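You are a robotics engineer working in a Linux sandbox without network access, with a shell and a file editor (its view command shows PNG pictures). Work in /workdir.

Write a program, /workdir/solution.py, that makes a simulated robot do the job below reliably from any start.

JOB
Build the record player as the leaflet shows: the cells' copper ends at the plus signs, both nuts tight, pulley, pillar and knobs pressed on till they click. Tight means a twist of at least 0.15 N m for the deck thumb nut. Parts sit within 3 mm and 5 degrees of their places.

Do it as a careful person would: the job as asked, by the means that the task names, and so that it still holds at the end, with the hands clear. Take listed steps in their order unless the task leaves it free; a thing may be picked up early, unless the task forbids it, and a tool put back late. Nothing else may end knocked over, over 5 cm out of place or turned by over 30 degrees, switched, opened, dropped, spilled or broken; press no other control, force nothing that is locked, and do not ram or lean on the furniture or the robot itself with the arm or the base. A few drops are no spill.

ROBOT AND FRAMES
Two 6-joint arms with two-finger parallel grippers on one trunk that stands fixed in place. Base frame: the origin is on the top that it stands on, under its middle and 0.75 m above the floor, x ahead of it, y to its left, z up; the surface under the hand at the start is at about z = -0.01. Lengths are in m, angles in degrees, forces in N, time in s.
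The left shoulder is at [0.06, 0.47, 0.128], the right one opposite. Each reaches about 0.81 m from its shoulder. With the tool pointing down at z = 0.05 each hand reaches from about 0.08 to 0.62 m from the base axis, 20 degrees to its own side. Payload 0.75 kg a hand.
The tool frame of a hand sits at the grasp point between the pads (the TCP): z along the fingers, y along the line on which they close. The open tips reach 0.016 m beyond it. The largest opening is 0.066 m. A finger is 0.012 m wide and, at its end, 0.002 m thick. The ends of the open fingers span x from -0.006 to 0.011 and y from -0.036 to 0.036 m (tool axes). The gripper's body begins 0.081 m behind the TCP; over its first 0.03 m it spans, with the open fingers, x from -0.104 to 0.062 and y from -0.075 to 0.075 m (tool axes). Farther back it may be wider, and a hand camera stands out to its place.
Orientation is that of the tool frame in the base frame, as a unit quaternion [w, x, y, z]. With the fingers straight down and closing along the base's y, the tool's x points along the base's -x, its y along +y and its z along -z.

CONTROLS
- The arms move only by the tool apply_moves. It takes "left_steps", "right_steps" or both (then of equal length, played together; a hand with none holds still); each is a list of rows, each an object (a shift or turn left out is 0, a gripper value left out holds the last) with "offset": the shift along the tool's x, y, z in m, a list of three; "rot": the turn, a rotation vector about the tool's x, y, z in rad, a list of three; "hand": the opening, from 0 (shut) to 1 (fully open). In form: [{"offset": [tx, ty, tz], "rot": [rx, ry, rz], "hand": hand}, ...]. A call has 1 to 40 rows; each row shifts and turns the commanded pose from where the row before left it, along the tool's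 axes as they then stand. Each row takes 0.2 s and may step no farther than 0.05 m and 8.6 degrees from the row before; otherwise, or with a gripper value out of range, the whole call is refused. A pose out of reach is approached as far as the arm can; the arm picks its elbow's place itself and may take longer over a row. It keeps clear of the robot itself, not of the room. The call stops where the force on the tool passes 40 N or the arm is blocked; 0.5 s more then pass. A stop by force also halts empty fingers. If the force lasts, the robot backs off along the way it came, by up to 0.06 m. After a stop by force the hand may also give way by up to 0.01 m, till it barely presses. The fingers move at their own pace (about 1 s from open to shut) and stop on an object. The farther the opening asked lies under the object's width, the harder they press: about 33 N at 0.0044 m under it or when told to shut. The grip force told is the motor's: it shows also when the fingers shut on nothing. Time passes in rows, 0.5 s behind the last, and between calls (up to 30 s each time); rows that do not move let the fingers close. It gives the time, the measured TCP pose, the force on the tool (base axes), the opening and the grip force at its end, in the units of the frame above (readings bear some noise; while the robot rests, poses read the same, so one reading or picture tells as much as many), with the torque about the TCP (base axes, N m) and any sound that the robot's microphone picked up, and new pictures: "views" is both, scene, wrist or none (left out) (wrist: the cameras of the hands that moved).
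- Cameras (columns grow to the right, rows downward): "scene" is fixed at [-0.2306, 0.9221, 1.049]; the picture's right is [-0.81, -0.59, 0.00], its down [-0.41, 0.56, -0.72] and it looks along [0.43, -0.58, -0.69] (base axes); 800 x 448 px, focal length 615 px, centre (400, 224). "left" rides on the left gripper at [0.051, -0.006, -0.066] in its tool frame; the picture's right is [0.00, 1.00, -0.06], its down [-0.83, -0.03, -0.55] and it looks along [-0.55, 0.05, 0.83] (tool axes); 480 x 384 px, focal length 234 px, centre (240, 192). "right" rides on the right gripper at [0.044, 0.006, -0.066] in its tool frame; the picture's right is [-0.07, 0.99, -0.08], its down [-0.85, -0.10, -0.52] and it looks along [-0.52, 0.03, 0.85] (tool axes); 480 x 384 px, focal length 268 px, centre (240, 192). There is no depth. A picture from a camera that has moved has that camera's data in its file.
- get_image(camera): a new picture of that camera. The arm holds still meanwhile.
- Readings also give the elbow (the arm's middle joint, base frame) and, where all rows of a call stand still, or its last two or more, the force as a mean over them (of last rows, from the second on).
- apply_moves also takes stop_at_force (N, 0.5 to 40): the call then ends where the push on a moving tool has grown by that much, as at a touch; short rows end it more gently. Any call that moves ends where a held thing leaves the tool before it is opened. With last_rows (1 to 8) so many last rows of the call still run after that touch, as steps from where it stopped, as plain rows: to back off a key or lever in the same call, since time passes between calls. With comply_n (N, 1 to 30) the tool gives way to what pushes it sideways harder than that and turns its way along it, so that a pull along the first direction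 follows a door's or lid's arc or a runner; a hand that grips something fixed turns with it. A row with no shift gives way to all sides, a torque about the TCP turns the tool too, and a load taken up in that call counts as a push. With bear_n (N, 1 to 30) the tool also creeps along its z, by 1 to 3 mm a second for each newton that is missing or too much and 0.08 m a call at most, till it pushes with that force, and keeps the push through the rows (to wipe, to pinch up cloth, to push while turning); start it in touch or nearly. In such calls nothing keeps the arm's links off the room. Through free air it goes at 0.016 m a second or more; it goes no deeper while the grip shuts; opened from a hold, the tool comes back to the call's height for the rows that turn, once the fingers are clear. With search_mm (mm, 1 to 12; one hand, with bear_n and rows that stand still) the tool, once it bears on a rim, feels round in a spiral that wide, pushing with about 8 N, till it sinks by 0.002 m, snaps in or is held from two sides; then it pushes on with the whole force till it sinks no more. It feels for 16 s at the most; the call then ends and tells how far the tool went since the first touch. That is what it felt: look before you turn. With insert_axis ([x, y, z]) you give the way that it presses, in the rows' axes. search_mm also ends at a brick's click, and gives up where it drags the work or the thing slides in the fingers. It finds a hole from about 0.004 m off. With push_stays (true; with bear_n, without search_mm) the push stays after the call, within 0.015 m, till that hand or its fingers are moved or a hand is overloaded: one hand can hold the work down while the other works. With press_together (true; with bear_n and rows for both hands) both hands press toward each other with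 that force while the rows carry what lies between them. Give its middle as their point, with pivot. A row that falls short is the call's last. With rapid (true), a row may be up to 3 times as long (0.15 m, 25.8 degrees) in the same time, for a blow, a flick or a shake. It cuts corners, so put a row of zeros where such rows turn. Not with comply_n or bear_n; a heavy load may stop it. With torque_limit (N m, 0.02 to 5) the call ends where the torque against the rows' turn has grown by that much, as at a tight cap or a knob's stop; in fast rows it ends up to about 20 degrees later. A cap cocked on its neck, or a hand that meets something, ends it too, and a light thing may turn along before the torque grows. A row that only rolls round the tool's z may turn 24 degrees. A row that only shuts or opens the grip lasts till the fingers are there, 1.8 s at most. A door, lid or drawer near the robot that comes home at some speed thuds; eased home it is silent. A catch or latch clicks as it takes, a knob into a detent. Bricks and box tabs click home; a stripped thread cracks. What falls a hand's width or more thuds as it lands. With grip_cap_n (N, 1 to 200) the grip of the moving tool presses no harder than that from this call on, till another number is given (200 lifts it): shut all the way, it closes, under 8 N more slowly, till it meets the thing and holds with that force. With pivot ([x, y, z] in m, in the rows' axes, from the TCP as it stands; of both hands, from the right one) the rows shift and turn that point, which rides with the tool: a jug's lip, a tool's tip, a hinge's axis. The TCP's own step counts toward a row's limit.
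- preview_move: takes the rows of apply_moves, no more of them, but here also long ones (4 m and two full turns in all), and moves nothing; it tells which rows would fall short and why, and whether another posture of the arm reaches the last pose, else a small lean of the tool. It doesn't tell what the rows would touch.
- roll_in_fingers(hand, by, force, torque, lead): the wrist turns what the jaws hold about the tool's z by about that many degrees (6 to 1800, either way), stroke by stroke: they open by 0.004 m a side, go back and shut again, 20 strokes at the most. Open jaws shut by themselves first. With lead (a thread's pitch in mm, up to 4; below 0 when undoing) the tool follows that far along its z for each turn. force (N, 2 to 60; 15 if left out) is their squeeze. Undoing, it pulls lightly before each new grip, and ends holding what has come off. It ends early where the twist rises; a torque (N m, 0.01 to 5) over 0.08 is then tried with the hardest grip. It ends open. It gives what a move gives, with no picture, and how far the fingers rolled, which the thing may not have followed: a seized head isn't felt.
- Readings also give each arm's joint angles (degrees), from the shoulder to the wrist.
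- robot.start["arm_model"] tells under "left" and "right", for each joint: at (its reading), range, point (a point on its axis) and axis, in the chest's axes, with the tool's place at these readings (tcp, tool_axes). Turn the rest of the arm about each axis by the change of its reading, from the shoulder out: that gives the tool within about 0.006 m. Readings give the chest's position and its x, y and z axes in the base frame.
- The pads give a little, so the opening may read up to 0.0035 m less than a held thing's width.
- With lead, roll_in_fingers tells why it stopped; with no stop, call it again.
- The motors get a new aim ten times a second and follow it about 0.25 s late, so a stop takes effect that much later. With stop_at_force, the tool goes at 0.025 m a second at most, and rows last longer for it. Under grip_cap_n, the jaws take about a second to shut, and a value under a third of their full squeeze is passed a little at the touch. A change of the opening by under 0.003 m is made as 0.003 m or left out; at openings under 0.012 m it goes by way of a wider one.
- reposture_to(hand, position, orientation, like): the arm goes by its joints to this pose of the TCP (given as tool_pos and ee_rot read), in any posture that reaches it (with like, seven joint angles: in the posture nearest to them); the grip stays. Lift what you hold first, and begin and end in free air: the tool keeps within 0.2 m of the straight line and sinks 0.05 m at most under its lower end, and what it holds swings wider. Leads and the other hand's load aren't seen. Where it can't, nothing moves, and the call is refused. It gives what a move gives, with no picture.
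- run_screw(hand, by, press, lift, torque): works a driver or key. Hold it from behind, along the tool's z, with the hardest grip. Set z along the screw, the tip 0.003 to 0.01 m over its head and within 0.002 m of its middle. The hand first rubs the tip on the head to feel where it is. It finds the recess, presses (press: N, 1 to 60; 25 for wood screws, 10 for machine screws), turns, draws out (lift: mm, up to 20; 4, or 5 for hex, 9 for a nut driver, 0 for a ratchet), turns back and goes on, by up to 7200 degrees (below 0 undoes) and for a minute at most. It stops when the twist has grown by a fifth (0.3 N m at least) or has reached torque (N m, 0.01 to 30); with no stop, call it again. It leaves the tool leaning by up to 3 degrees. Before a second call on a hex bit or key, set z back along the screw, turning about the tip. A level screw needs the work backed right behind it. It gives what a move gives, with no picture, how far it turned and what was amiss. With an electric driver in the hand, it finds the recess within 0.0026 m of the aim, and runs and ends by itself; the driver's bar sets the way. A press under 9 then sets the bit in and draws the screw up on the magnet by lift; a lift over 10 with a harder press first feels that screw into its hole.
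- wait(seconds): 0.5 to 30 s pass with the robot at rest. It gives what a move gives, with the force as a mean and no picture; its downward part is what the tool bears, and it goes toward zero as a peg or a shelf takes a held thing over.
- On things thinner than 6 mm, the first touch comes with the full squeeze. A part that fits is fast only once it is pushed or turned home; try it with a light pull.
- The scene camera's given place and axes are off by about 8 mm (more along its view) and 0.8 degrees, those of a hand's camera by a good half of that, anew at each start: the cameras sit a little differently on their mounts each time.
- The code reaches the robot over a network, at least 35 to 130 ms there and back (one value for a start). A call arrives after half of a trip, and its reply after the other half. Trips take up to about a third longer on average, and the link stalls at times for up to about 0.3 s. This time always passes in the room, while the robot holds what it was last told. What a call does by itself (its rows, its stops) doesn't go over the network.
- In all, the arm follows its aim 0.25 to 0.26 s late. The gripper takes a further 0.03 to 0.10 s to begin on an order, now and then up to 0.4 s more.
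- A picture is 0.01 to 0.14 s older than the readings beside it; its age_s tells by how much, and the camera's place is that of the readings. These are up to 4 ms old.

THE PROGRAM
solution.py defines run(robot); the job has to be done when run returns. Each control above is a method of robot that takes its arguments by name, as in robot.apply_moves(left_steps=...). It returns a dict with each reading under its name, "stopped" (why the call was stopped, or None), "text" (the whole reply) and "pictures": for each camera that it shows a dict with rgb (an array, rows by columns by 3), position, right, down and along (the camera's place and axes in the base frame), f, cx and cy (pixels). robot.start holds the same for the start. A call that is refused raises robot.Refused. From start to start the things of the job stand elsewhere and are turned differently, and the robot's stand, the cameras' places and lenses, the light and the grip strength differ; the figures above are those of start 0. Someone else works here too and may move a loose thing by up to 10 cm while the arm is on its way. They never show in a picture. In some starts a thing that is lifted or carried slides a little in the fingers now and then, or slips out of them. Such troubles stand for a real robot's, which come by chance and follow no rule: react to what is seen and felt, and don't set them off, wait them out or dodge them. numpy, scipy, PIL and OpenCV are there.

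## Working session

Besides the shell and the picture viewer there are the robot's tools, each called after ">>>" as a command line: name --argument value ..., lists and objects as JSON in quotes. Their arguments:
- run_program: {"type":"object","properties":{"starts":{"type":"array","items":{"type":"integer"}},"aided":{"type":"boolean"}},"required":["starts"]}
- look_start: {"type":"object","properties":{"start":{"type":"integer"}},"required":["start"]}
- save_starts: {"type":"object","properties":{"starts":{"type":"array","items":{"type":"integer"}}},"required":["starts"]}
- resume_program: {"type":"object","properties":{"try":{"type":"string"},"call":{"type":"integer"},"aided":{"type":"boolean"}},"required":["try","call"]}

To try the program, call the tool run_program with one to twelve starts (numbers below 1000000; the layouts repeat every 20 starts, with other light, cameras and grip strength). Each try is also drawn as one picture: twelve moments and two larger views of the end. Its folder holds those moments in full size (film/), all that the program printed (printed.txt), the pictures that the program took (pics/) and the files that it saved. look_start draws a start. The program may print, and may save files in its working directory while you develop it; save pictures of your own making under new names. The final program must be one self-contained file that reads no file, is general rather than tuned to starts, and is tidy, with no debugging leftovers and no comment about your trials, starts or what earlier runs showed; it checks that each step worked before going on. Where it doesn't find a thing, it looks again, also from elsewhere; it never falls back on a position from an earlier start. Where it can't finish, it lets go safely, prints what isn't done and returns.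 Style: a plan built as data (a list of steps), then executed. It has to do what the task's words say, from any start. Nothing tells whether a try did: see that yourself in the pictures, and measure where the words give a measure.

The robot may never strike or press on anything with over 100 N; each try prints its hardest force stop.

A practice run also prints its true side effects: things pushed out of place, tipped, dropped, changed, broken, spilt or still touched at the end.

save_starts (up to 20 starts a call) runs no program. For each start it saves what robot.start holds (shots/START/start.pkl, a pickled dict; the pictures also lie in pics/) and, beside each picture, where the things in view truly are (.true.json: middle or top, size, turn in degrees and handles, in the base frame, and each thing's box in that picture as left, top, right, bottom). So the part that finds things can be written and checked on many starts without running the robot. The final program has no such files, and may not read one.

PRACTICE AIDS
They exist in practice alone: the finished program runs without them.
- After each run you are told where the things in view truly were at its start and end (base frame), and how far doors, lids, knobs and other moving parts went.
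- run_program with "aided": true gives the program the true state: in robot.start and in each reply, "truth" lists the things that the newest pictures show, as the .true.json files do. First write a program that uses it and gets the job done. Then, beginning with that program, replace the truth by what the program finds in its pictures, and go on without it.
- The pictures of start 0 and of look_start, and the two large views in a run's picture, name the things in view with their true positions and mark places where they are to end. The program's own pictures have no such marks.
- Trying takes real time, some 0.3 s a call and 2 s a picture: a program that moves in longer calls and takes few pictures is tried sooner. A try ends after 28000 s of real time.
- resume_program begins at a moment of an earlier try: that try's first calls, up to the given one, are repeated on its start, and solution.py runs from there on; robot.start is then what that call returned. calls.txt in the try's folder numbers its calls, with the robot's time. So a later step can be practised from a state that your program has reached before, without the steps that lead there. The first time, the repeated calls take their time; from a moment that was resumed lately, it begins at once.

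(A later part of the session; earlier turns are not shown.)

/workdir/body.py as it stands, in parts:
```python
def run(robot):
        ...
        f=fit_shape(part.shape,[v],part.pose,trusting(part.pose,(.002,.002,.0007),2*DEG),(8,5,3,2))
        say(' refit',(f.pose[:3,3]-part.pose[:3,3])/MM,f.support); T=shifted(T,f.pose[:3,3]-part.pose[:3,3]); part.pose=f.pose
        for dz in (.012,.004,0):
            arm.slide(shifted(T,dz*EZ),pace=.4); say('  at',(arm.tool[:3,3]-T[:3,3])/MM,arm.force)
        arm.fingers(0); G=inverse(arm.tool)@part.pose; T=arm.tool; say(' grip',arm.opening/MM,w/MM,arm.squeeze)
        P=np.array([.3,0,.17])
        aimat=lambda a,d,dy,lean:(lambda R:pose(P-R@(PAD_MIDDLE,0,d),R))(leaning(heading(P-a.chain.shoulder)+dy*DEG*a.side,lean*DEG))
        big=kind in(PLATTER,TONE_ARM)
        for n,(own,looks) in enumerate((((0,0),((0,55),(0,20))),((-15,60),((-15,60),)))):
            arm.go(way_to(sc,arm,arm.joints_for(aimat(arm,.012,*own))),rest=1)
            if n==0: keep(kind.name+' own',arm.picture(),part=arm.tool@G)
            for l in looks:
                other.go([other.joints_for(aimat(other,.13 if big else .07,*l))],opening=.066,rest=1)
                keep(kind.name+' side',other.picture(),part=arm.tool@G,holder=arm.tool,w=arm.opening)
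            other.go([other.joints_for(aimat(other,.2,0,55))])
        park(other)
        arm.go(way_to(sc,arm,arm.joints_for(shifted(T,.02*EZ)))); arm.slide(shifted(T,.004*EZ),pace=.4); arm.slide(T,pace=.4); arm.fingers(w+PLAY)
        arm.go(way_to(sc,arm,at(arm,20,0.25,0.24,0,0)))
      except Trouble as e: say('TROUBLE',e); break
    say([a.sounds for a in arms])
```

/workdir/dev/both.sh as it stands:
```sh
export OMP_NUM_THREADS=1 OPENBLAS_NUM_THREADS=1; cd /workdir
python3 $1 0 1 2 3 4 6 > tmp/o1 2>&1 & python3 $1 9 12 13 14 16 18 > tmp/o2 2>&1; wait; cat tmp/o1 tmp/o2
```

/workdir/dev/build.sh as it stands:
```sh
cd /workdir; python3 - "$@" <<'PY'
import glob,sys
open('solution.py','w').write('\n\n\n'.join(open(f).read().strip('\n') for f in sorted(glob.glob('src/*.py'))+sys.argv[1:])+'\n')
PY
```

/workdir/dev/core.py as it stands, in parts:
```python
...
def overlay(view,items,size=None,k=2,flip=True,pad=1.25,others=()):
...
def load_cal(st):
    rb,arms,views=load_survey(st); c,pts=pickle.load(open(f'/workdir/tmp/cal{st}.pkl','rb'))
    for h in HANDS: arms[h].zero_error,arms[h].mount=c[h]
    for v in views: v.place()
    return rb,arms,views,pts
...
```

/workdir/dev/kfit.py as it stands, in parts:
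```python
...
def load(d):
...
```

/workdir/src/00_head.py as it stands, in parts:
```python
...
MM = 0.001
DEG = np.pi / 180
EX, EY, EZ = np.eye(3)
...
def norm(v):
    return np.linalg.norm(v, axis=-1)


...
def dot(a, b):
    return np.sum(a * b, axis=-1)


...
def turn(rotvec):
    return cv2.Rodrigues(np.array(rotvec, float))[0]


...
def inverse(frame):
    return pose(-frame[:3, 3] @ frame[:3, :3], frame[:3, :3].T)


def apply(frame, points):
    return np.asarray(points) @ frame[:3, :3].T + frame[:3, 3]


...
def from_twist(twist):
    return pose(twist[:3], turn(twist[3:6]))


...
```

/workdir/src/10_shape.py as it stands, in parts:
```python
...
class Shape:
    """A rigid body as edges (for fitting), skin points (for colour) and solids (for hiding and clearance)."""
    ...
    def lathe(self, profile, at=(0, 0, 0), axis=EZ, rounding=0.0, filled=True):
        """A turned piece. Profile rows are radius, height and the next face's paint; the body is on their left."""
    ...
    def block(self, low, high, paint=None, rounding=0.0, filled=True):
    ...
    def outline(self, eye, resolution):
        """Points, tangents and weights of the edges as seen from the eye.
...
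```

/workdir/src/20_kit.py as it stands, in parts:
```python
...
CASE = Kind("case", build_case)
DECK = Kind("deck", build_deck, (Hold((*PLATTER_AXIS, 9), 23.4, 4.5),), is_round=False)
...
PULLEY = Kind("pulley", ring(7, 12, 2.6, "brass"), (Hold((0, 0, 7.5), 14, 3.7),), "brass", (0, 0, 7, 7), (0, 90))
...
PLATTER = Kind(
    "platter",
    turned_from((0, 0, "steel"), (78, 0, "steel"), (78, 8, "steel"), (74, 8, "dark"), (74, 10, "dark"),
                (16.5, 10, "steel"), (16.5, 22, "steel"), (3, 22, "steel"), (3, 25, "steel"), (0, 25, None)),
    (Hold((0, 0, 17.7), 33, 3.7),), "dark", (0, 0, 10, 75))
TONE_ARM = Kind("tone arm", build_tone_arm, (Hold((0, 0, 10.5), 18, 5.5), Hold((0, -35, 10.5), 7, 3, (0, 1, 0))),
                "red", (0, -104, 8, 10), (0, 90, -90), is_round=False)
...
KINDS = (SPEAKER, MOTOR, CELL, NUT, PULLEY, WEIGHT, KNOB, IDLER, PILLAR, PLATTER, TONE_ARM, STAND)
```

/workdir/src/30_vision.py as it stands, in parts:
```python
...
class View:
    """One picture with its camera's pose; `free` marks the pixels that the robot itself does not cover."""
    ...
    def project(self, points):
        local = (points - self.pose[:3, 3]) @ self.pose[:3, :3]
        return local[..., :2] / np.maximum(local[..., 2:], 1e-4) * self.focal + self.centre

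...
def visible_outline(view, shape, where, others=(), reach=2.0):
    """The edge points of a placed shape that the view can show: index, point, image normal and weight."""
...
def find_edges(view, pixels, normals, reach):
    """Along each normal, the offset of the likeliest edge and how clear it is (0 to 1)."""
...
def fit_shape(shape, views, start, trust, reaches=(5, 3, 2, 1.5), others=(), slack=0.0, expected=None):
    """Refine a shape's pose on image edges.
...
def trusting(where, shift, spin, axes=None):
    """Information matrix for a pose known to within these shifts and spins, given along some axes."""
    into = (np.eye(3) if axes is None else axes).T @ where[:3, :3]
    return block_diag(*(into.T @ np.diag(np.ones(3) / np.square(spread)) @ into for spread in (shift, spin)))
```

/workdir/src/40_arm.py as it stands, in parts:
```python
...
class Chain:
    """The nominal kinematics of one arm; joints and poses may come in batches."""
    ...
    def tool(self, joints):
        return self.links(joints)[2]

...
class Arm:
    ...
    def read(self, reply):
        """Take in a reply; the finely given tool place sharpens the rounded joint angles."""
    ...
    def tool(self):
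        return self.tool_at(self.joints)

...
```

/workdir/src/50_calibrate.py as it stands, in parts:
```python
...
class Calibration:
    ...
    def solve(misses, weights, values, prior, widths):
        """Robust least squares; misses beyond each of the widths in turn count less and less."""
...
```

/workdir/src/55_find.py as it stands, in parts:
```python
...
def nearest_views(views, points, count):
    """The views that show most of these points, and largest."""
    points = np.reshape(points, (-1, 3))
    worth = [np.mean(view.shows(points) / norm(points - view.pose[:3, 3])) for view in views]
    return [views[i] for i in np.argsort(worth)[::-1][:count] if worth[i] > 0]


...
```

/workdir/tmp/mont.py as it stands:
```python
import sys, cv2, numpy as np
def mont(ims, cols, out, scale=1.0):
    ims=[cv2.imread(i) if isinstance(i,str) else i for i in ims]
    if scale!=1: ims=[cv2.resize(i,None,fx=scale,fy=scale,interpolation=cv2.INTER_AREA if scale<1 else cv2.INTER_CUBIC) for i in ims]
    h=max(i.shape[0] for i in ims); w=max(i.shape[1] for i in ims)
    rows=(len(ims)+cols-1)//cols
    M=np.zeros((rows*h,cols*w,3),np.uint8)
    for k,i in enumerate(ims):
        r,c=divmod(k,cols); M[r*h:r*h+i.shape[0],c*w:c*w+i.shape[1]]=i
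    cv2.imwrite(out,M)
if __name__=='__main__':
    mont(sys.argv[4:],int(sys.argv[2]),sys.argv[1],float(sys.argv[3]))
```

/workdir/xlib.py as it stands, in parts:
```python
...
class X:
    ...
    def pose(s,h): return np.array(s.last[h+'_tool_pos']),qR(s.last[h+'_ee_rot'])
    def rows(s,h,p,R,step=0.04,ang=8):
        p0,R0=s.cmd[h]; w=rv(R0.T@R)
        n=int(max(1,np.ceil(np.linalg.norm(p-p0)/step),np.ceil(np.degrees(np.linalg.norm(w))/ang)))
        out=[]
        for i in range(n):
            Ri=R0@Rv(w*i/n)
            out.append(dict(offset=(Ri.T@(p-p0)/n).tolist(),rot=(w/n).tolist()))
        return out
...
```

>>> run_program --starts '[2]' --aided true

```text
start 2: the program ran to its end; ended at 26 s after 13 calls; force stops 0; side effects: player speaker is still touched; picture: runs/009_start2/film.png
truly, at the start (base frame, m): record player case middle [0.424, -0.004, 0.04], turned -89.0 degrees; turntable motor middle [0.224, -0.203, 0.035], turned -90.0 degrees; small loudspeaker middle [0.252, -0.465, 0.011], turned 66.0 degrees; baby cell middle [0.228, 0.137, 0.022], turned 2.0 degrees; baby cell middle [0.154, 0.075, 0.016], turned 7.0 degrees; deck plate middle [0.359, 0.279, 0.034], turned 180.0 degrees; idler wheel middle [0.307, -0.257, 0.014], turned -90.0 degrees; turntable platter middle [0.439, -0.295, 0.021], turned 59.0 degrees; tone arm middle [0.279, -0.021, 0.018], turned 180.0 degrees; counterweight middle [0.187, 0.021, 0.017], turned 30.0 degrees; deck thumb nut middle [0.47, -0.402, 0.015], turned -107.0 degrees; deck thumb nut middle [0.321, -0.416, 0.015], turned 88.0 degrees; motor pulley middle [0.303, -0.193, 0.015], turned -90.0 degrees; tone arm pillar middle [0.348, -0.293, 0.02], turned 31.0 degrees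; push-on control cap middle [0.28, -0.298, 0.017], turned -104.0 degrees; push-on control cap middle [0.4, -0.386, 0.017], turned 60.0 degrees
truly, at the end (base frame, m): record player case middle [0.424, -0.004, 0.04], turned -89.0 degrees; turntable motor middle [0.224, -0.203, 0.035], turned -90.0 degrees; small loudspeaker middle [0.297, 0.003, 0.168], turned 149.0 degrees; baby cell middle [0.228, 0.137, 0.022], turned 2.0 degrees; baby cell middle [0.154, 0.075, 0.016], turned 7.0 degrees; deck plate middle [0.359, 0.279, 0.034], turned 180.0 degrees; idler wheel middle [0.307, -0.257, 0.014], turned -90.0 degrees; turntable platter middle [0.439, -0.295, 0.021], turned 59.0 degrees; tone arm middle [0.279, -0.021, 0.018], turned 180.0 degrees; counterweight middle [0.187, 0.021, 0.017], turned 30.0 degrees; deck thumb nut middle [0.47, -0.402, 0.015], turned -107.0 degrees; deck thumb nut middle [0.321, -0.416, 0.015], turned 88.0 degrees; motor pulley middle [0.303, -0.193, 0.015], turned -90.0 degrees; tone arm pillar middle [0.348, -0.293, 0.02], turned 31.0 degrees; push-on control cap middle [0.28, -0.298, 0.017], turned -104.0 degrees; push-on control cap middle [0.4, -0.386, 0.017], turned 60.0 degrees
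```

```bash
cd /workdir; cat runs/009_start2/out.txt
```

```text
speaker right 0.1301370937568823 (np.int64(0), np.int64(23), np.int64(34))
 refit [-0.46  0.3  -1.2 ] 0.8650387258351786
  at [-0.54  0.1  11.02] [ 0.8 -1.4  3.1]
  at [-0.15 -0.16  3.28] [1.7 0.1 2.1]
  at [-0.19  0.11 -0.5 ] [1.1 1.4 2.8]
 grip 49.8 51.023335592143134 26.8
TROUBLE the left arm was stopped: out of reach
[[], []]
```

```bash
cd /workdir && tail -3 runs/009_start2/calls.txt | cut -c1-400; python3 - <<'EOF'
exec(open('/workdir/dev/core.py').read())
open('/workdir/dev/core.py','a').write('''def records(f):
    out=[]
    with open(f,'rb') as h:
        while True:
            try: out.append(pickle.load(h))
            except EOFError: return out
''')
exec(open('/workdir/dev/core.py').read())
m=records('runs/009_start2/moves.pkl')[-1]
print(np.degrees(m[3][-6:])); print(np.degrees(m[4])); c=Chain((.06,.47,.128)); print(c.tool(m[4])[:3,3],c.tool(m[3][-1])[:3,3])
EOF
```

```text
11 24.7 s apply_moves
12 24.8 s get_image
13 25.9 s apply_moves
[[-64.47   3.34  94.58   4.29  42.19  -0.62]
 [-63.91   7.36  85.67   4.23  53.61  -0.58]
 [-63.9   11.38  76.77   4.16  65.03  -0.54]
 [-63.89  13.79  71.44   4.11  71.88  -0.52]
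 [-63.89  14.8   69.21   4.1   74.74  -0.51]
 [-63.89  15.12  68.5    4.09  75.65  -0.51]]
[-64.39  -1.28 107.19   4.9   27.89  -1.4 ]
[0.28 0.04 0.21] [0.29 0.02 0.25]
```

```bash
cd /workdir && sed -i 's/enumerate((((0,0),((0,55),(0,20))),((-15,60),((-15,60),))))/enumerate((((0,10),((0,55),)),((0,35),((0,55),)),((-20,60),((-20,55),))))/; s/.13 if big else .07/.13 if big else .075/' body.py && bash dev/build.sh dev/harness.py body.py
```

```text
(no output)
```

>>> run_program --starts '[2]' --aided true

```text
start 2: the program ran to its end; ended at 521 s after 252 calls; force stops 0; side effects: none; picture: runs/010_start2/film.png
truly, at the start (base frame, m): record player case middle [0.424, -0.004, 0.04], turned -89.0 degrees; turntable motor middle [0.224, -0.203, 0.035], turned -90.0 degrees; small loudspeaker middle [0.252, -0.465, 0.011], turned 66.0 degrees; baby cell middle [0.228, 0.137, 0.022], turned 2.0 degrees; baby cell middle [0.154, 0.075, 0.016], turned 7.0 degrees; deck plate middle [0.359, 0.279, 0.034], turned 180.0 degrees; idler wheel middle [0.307, -0.257, 0.014], turned -90.0 degrees; turntable platter middle [0.439, -0.295, 0.021], turned 59.0 degrees; tone arm middle [0.279, -0.021, 0.018], turned 180.0 degrees; counterweight middle [0.187, 0.021, 0.017], turned 30.0 degrees; deck thumb nut middle [0.47, -0.402, 0.015], turned -107.0 degrees; deck thumb nut middle [0.321, -0.416, 0.015], turned 88.0 degrees; motor pulley middle [0.303, -0.193, 0.015], turned -90.0 degrees; tone arm pillar middle [0.348, -0.293, 0.02], turned 31.0 degrees; push-on control cap middle [0.28, -0.298, 0.017], turned -104.0 degrees; push-on control cap middle [0.4, -0.386, 0.017], turned 60.0 degrees
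truly, at the end (base frame, m): record player case middle [0.424, -0.004, 0.04], turned -89.0 degrees; turntable motor middle [0.223, -0.203, 0.035], turned -91.0 degrees; small loudspeaker middle [0.251, -0.465, 0.011], turned 66.0 degrees; baby cell middle [0.228, 0.139, 0.022], turned 2.0 degrees; baby cell middle [0.154, 0.075, 0.016], turned 7.0 degrees; deck plate middle [0.359, 0.279, 0.034], turned 180.0 degrees; idler wheel middle [0.307, -0.258, 0.014], turned -90.0 degrees; turntable platter middle [0.439, -0.297, 0.021], turned 59.0 degrees; tone arm middle [0.276, -0.024, 0.018], turned -167.0 degrees; counterweight middle [0.187, 0.021, 0.017], turned 32.0 degrees; deck thumb nut middle [0.47, -0.402, 0.015], turned -107.0 degrees; deck thumb nut middle [0.321, -0.416, 0.015], turned 88.0 degrees; motor pulley middle [0.243, -0.141, 0.015], turned -68.0 degrees; tone arm pillar middle [0.342, -0.297, 0.02], turned 31.0 degrees; push-on control cap middle [0.278, -0.299, 0.017], turned -105.0 degrees; push-on control cap middle [0.4, -0.386, 0.017], turned 60.0 degrees
```

```bash
cd /workdir; grep -v '  at' runs/010_start2/out.txt
```

```text
speaker right 0.1301370937568823 (np.int64(0), np.int64(23), np.int64(34))
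 refit [-0.62  0.29 -1.1 ] 0.8710396460123135
 grip 49.8 51.023335592143134 26.8
motor right 0.0018008049753418592 (np.int64(0), np.int64(24), np.int64(5))
 refit [-0.15  0.36 -0.49] 0.5254841843424582
 grip 28.2 29.43653976469796 26.8
pulley right 0.11376856722057609 (np.int64(0), np.int64(23), np.int64(7))
 refit [0.94 0.42 0.04] 0.04657654403130496
 grip 0.0 13.737051890192383 19.4
idler right 0.004748156726376654 (np.int64(0), np.int64(24), np.int64(26))
 refit [ 0.79 -0.64 -2.06] 0.7675231663869204
 grip 29.9 31.39897574901116 27.0
knob right 0.025525166962946946 (np.int64(0), np.int64(25), np.int64(9))
 refit [ 0.67 -0.39  0.01] 0.36444759686755523
 grip 20.099999999999998 21.586795827445172 26.9
nut right 0.019975253625926292 (np.int64(0), np.int64(23), np.int64(4))
 refit [-0.42 -0.78 -0.51] 0.6579857243384962
 grip 23.099999999999998 24.53044980391497 27.1
pillar left inf (np.int64(0), np.int64(0), np.int64(0))
platter right 0.006666438126050357 (np.int64(0), np.int64(24), np.int64(1))
 refit [ 1.14 -0.05 -1.3 ] 0.541770782912631
 grip 36.6 32.38019374116776 26.9
cell left 0.00455722087802878 (np.int64(0), np.int64(36), np.int64(0))
 refit [ 1.32 -0.3   1.26] 0.7321790069750511
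 grip 24.299999999999997 25.511667796071567 27.2
counterweight right 0.20065282888068453 (np.int64(0), np.int64(12), np.int64(18))
 refit [ 0.92 -0.32 -0.24] 0.8223223046957415
 grip 15.5 17.661923858818778 27.3
tone arm right 0.07586358459958223 (np.int64(0), np.int64(24), np.int64(31))
 refit [-0.29  0.91 -0.23] 0.5117534543390196
 grip 15.9 17.661923858818778 27.1
[[], []]
```

```bash
cd /workdir && cat >> dev/core.py <<'EOF'
def as_view(r):
    v=View(r['rgb'],r['f'],(240,192),r['pose']); v.free=r['free']; return v
KN={k.name:k for k in KINDS+(CASE,DECK)}
EOF
python3 - <<'EOF'
exec(open('/workdir/dev/core.py').read())
R=records('runs/010_start2/views.pkl'); s=.982; ims=[]
for r in R:
    k=KN[r['tag'].rsplit(' ',1)[0]]
    if k is PULLEY or 'hover' in r['tag']: continue
    v=as_view(r); sh=k.build(Shape(s,3 if k is not PLATTER else 8)); ims.append(overlay(v,[(sh,r['part'])],230,pad=1.35 if k not in(PLATTER,TONE_ARM) else 1.05))
mont([(255*(i/255.)**.7).astype(np.uint8) for i in ims],8,'tmp/a.png')
EOF
```

```text
(no output)
```

View /workdir/tmp/a.png

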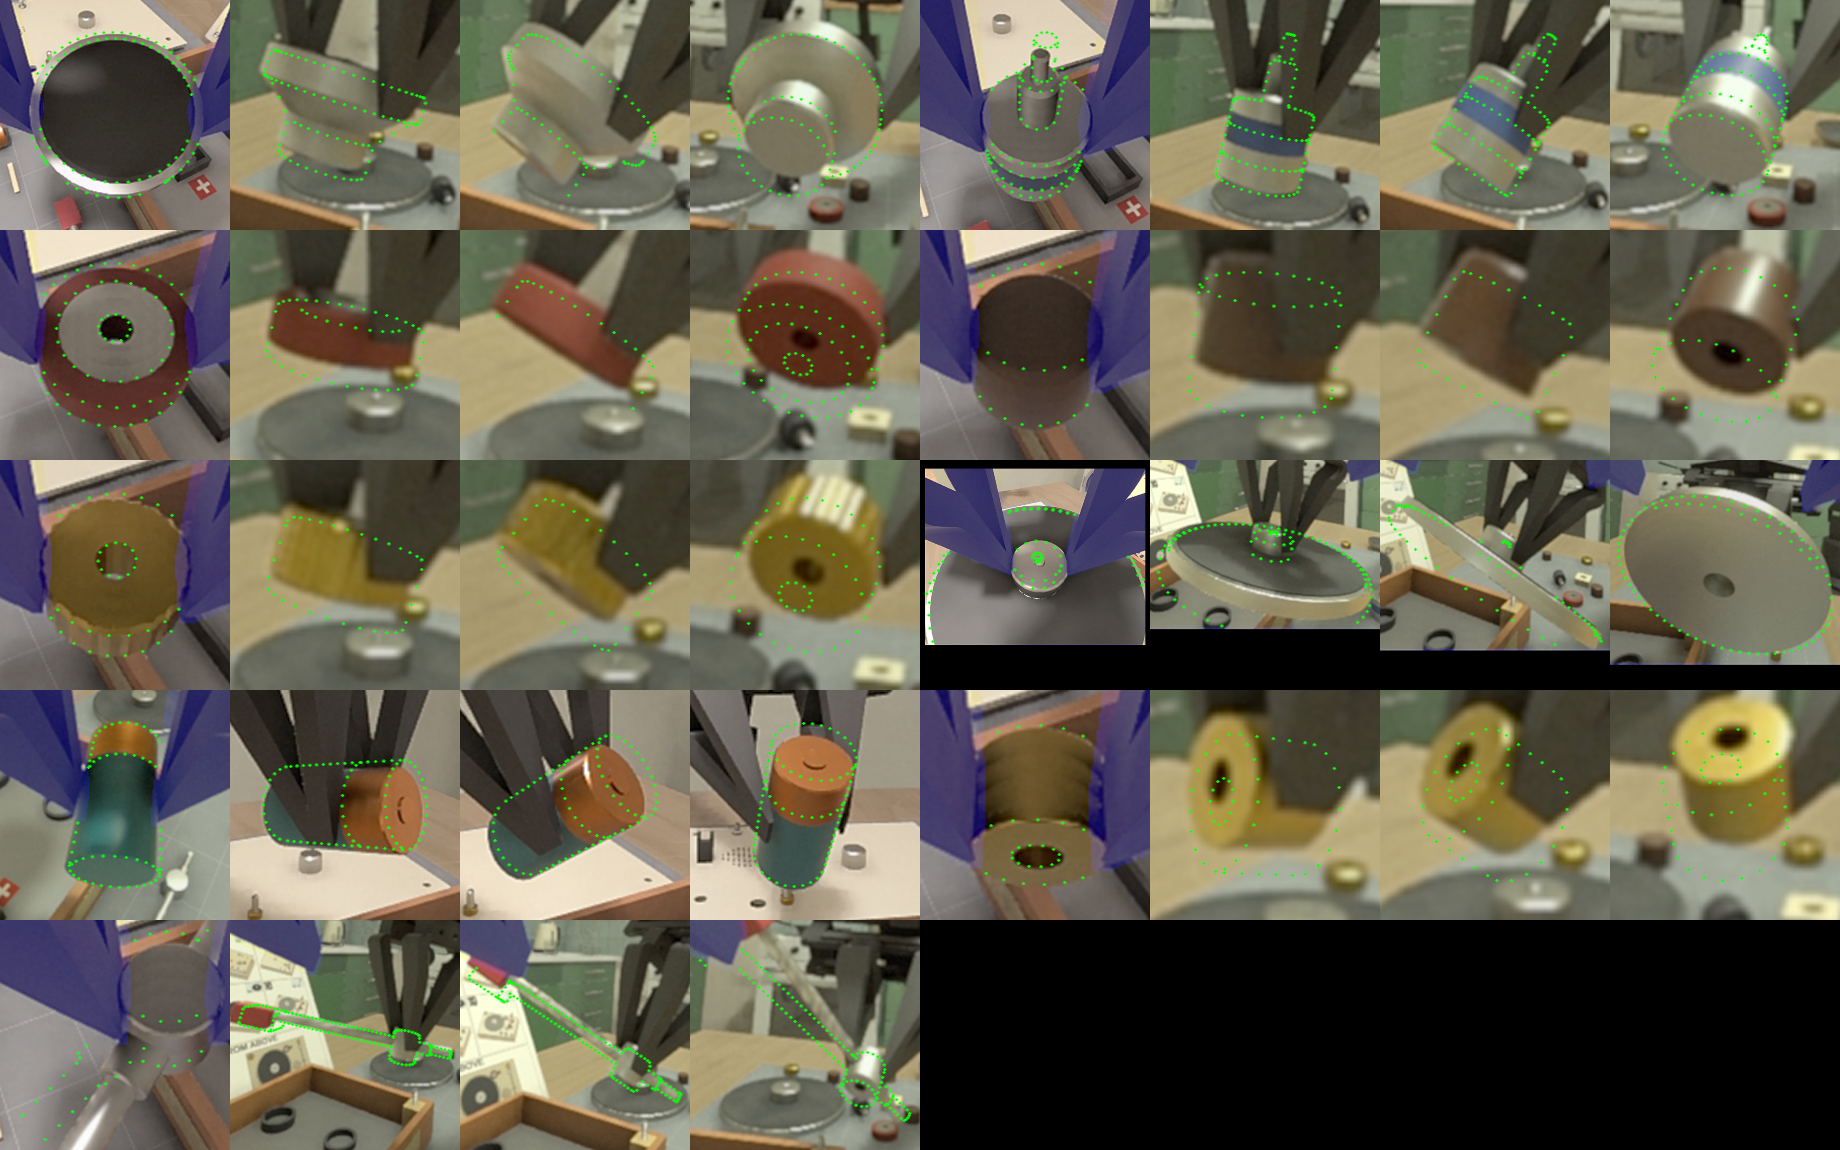

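```bash
cd /workdir && python3 - <<'EOF'
exec(open('/workdir/dev/core.py').read())
R=records('runs/010_start2/views.pkl'); s=.982; ims=[]
def crop(r,pt,k,size=(440,300)):
    v=as_view(r); c=v.project(apply(r['part'],np.array(pt)*MM)); o=(np.array(size)-1)/2+k*c
    return cv2.warpAffine(r['rgb'][...,::-1].copy(),np.array([[-k,0,o[0]],[0,-k,o[1]]]),size,flags=cv2.INTER_CUBIC)
A=[r for r in R if 'tone' in r['tag']]; B=[r for r in R if 'platter' in r['tag']]
ims=[crop(A[0],(0,0,10),2.5),crop(A[2],(0,0,10),4.5),crop(A[4],(0,0,10),4.5),crop(A[2],(0,-95,10),4.5),crop(B[1],(0,0,15),2),crop(B[2],(0,0,15),4.5)]
mont([(255*(i/255.)**.8).astype(np.uint8) for i in ims],3,'tmp/a.png')
EOF
```

```text
(no output)
```

View /workdir/tmp/a.png

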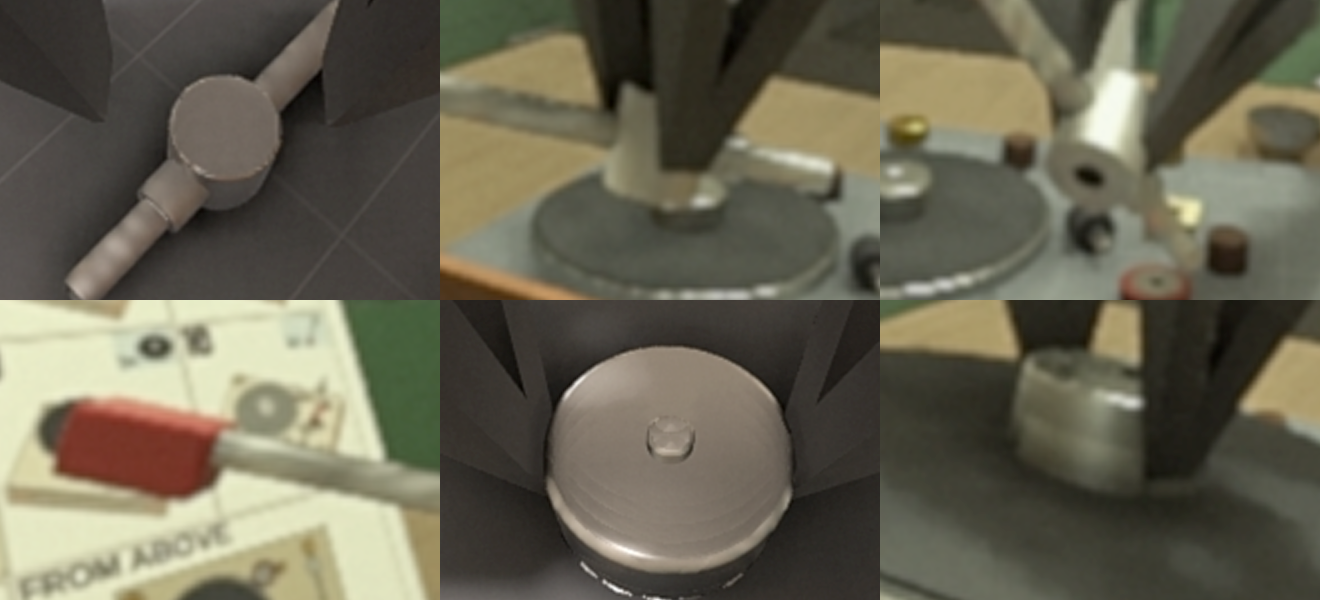

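```bash
cd /workdir && cat > dev/mk_groups.py <<'EOF'
exec(open('/workdir/dev/core.py').read())
import collections
G=collections.defaultdict(list); F=sum((pickle.load(open(f'/workdir/tmp/col{i}.pkl','rb'))[1] for i in(0,9)),[])
def rec(v): return dict(rgb=v.rgb,f=v.focal,pose=v.pose,free=v.free)
for st in(0,1,2,3,4,6,9,12,13,14,16,18):
    rb,arms,views,(pts,s,P)=load_cal(st)
    for t,n,T,sup in F:
        if t==st: G[n].append([T,s,[rec(v) for v in nearest_views(views,apply(T,KN[n].build(Shape(s)).edges[::7,:3]),4)],.0006])
R=records('runs/010_start2/views.pkl')
for n in G:
    if n=='pulley': continue
    A=[r for r in R if r['tag'].rsplit(' ',1)[0]==n]
    if A:
        G[n].insert(0,[A[0]['part'],.984,A[:1],0])
        V=[dict(r,pose=inverse(r['part'])@r['pose']) for r in A[1:]]
        G[n].insert(0,[pose((0,0,0),turn(EZ*13*DEG*(n=='tone arm'))),.984,V,.002])
for n in G: pickle.dump(G[n],open(f'/workdir/tmp/grp_{n}.pkl','wb'))
EOF
python3 dev/mk_groups.py
cat > dev/refit.py <<'EOF'
exec(open('/workdir/dev/core.py').read())
from types import SimpleNamespace as NS
def shapefit(build,P,groups,reaches=(4,3,3,2,2,1.5,1.5),sig=1.5):
    keys=list(P); P=dict(P); P0=dict(P); init=[g[0] for g in groups]
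    for reach in reaches:
        S={s:[build(NS(**P),s)]+[build(NS(**{**P,k:P[k]+1e-5}),s) for k in keys] for s in {g[1] for g in groups}}
        A=np.eye(len(keys))/sig**2; b=np.array([P0[k]-P[k] for k in keys])/sig**2; sup=[]
        for g,T0 in zip(groups,init):
            T,s,V,slack=g; sh=S[s][0]; I=trusting(T,3*MM if len(V)>1 else 1.5*MM,(1*DEG,1*DEG,3*DEG))
            f=fit_shape(sh,V,T,I,(reach,reach),expected=T0,slack=slack); T=g[0]=f.pose; sup.append(f.support); rows=[]
            for v in V:
                Tv=fit_shape(sh,[v],T,trusting(T,slack+1e-5,1e-3),(reach+2,reach) if slack>.001 else (reach,)).pose
                i,p,n,w=visible_outline(v,sh,Tv,(),reach); v.last=Tv
                if len(i)<6: continue
                u=v.project(apply(Tv,p)); off,cl=find_edges(v,u,n,reach); eye=apply(inverse(Tv),v.pose[:3,3])
                J=np.array([dot(v.project(apply(Tv,x.outline(eye,.01)[0][i]))-u,n)/1e-5 for x in S[s][1:]]).T; J[abs(J)>30]=0
                K=np.array([dot(v.project(apply(Tv@from_twist(e*1e-6),p))-u,n)/1e-6 for e in np.eye(6)]).T
                W=w*cl/(1+(off/(.5*reach))**2)**2/(.4*reach)**2
                rows.append((J,K,n*slack*v.focal/norm(eye),off+dot(u-v.project(apply(T,p)),n),W))
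            if not rows: continue
            J,K=(np.vstack([r[i] for r in rows]) for i in(0,1)); off,W=(np.concatenate([r[i] for r in rows]) for i in(3,4)); K=np.c_[K,block_diag(*[r[2] for r in rows])]
            KK=np.linalg.inv(K.T@(K*W[:,None])+block_diag(I,np.eye(K.shape[1]-6))); JK=J.T@(K*W[:,None])
            A+=J.T@(J*W[:,None])-JK@KK@JK.T; b+=J.T@(W*off)-JK@KK@(K.T@(W*off))
        for k,d in zip(keys,np.linalg.solve(A,b)): P[k]+=d*1.2
    sd=np.sqrt(np.diag(np.linalg.inv(A)))
    print('support %.2f'%np.median(sup),np.array(sup[:2]),' '.join(f'{k}={P[k]:.2f}'+('?' if e>.12 else '') for k,e in zip(keys,sd)))
    return P
def L(s,prof,q=0,sp=1.5,**k): return Shape(s,sp).lathe([tuple(r[:2])+({'s':'steel','d':'dark','b':'brass','r':'red','n':'brown','u':'blue','t':'teal','c':'copper','-':None}[r[2]],) for r in prof],rounding=q,**k)
def ringb(r,h): return lambda p,s:L(s,[(0,0,'-'),(p.ri,0,'b'),(r+p.dr,0,'b'),(r+p.dr,h+p.dh,'b'),(p.ri,h+p.dh,'-'),(0,h+p.dh,'-')],.5)
def arm(p,s):
    sh=L(s,[(0,0,'s'),(9,0,'s'),(9,18,'s'),(0,18,'-')],.5)
    sh.lathe([(p.rt,p.y1,'steel'),(p.rt,-8.5,None)],(0,0,p.z),EY).lathe([(p.rc,8.5,'steel'),(p.rc,p.yc,'steel'),(p.rs,p.yc,'steel'),(p.rs,p.ys,'steel'),(0,p.ys,None)],(0,0,p.zs),EY,rounding=.4)
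    return sh.block((-p.w,p.ys-148,p.z0),(p.w,p.y1,p.z1),'red',rounding=.5)
PARTS={
'motor':(lambda p,s:L(s,[(0,0,'s'),(p.r,0,'s'),(p.r,p.b0,'u'),(p.r,p.b1,'s'),(p.r,p.h,'s'),(p.r2,p.h,'s'),(p.r2,p.h2,'s'),(p.r3,p.h2,'s'),(p.r3,p.h3,'s'),(0,p.h3,'-')],.6),dict(r=15,b0=11,b1=21,h=26,r2=4.5,h2=41,r3=2.5,h3=53)),
'nut':(ringb(12.5,12),dict(dr=0,dh=0,ri=3)),'pulley':(ringb(7,12),dict(dr=0,dh=0,ri=2.6)),'counterweight':(ringb(9,14),dict(dr=0,dh=0,ri=3.2)),
'idler':(lambda p,s:L(s,[(0,0,'r'),(p.r,0,'r'),(p.r,p.h,'r'),(p.r2,p.h,'s'),(p.r2,p.h2,'s'),(p.ri,p.h2,'-'),(0,p.h2,'-')],.5),dict(r=16,h=8.5,h2=10,r2=11,ri=3.3)),
'knob':(lambda p,s:L(s,[(0,0,'-'),(p.ri,0,'n'),(p.r,0,'n'),(p.r,p.h,'n'),(0,p.h,'-')],p.q),dict(r=11,h=16,q=1,ri=3)),
'pillar':(lambda p,s:L(s,[(0,0,'s'),(p.r0,0,'s'),(p.r0,p.h0,'d'),(p.r,p.h0,'d'),(p.r,p.h,'d'),(p.r2,p.h,'s'),(p.r2,40,'s'),(0,40,'-')],.7),dict(r0=4.6,h0=9,r=11,h=27,r2=3)),
'speaker':(lambda p,s:L(s,[(0,0,'s'),(p.r0,0,'s'),(p.r0,p.h0,'s'),(p.r,p.h0,'s'),(p.r,p.h,'s'),(p.r2,p.h,'d'),(p.r2,28,'d'),(0,28,'-')],p.q),dict(r0=14,r=26,h0=17,h=26.5,r2=23,q=1)),
'platter':(lambda p,s:L(s,[(0,0,'-'),(p.ri,0,'s'),(p.r,0,'s'),(p.r,p.h,'s'),(p.r1,p.h,'d'),(p.r1,p.h1,'d'),(p.r2,p.h1,'s'),(p.r2,p.h2,'s'),(p.r3,p.h2,'s'),(p.r3,25,'s'),(0,25,'-')],p.q,3),dict(ri=12,r=78,h=8,r1=75,h1=9.5,r2=17.5,h2=22,r3=3,q=1)),
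'cell':(lambda p,s:L(s,[(0,-25,'t'),(p.r,-25,'t'),(p.r,p.b,'c'),(p.r,p.h,'c'),(0,p.h,'-')],p.q),dict(r=13,b=9,h=24,q=.8)),
'tone arm':(arm,dict(rt=3.5,z=10,rc=4,yc=16,rs=3,ys=34,zs=10,w=8,y1=-91,z0=1,z1=13))}
def groups_of(n): return [[T,s,[as_view(r) for r in V],sl] for T,s,V,sl in pickle.load(open(f'/workdir/tmp/grp_{n}.pkl','rb'))[:16]]
if __name__=='__main__':
    for n in list(PARTS)[int(sys.argv[1])//9::2]:
        B,P=PARTS[n]; G=groups_of(n); print(n,end=' '); P=shapefit(B,P,G)
        ims=[overlay(v,[(B(NS(**P),g[1]),v.last)],190) for g,v in ((G[0],G[0][2][0]),(G[0],G[0][2][1]),(G[1],G[1][2][0]),(G[5],G[5][2][0]))]
        mont(ims,4,f'/workdir/tmp/p_{n}.png')
EOF
bash dev/both.sh dev/refit.py; python3 tmp/mont.py tmp/a.png 2 1 tmp/p_*.png
```

```text
motor support 0.63 [0.36 0.6 ] r=14.43 b0=11.40 b1=20.97 h=29.88 r2=5.11 h2=44.35? r3=1.75 h3=53.27?
pulley support 0.53 [0.57 0.73] dr=-0.28 dh=-0.16? ri=1.68
idler support 0.91 [0.44 0.83] r=15.85 h=8.85 h2=9.51 r2=11.21 ri=2.61
pillar support 0.64 [0.64 0.69] r0=3.65? h0=9.82? r=10.82 h=25.70? r2=2.66
platter support 0.74 [0.39 0.28] ri=12.22? r=77.77 h=7.47? r1=73.89 h1=9.81? r2=18.29 h2=23.72? r3=2.13? q=3.83?
tone arm support 0.57 [0.42 0.38] rt=2.06 z=8.33 rc=2.92 yc=15.81? rs=1.85 ys=34.39 zs=8.61 w=7.50 y1=-90.85 z0=1.12? z1=13.30?
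nut support 0.82 [0.21 0.67] dr=-0.73 dh=0.41 ri=2.67
counterweight support 0.73 [0.29 0.79] dr=-0.34 dh=-0.77 ri=3.03
knob support 0.79 [0.36 0.69] r=10.56 h=15.91? q=1.36? ri=4.20?
speaker support 0.80 [0.32 0.89] r0=13.82 r=26.20 h0=16.79? h=26.69? r2=23.07 q=2.56?
cell support 0.82 [0.28 0.71] r=12.73 b=9.18 h=24.08? q=1.76?
```

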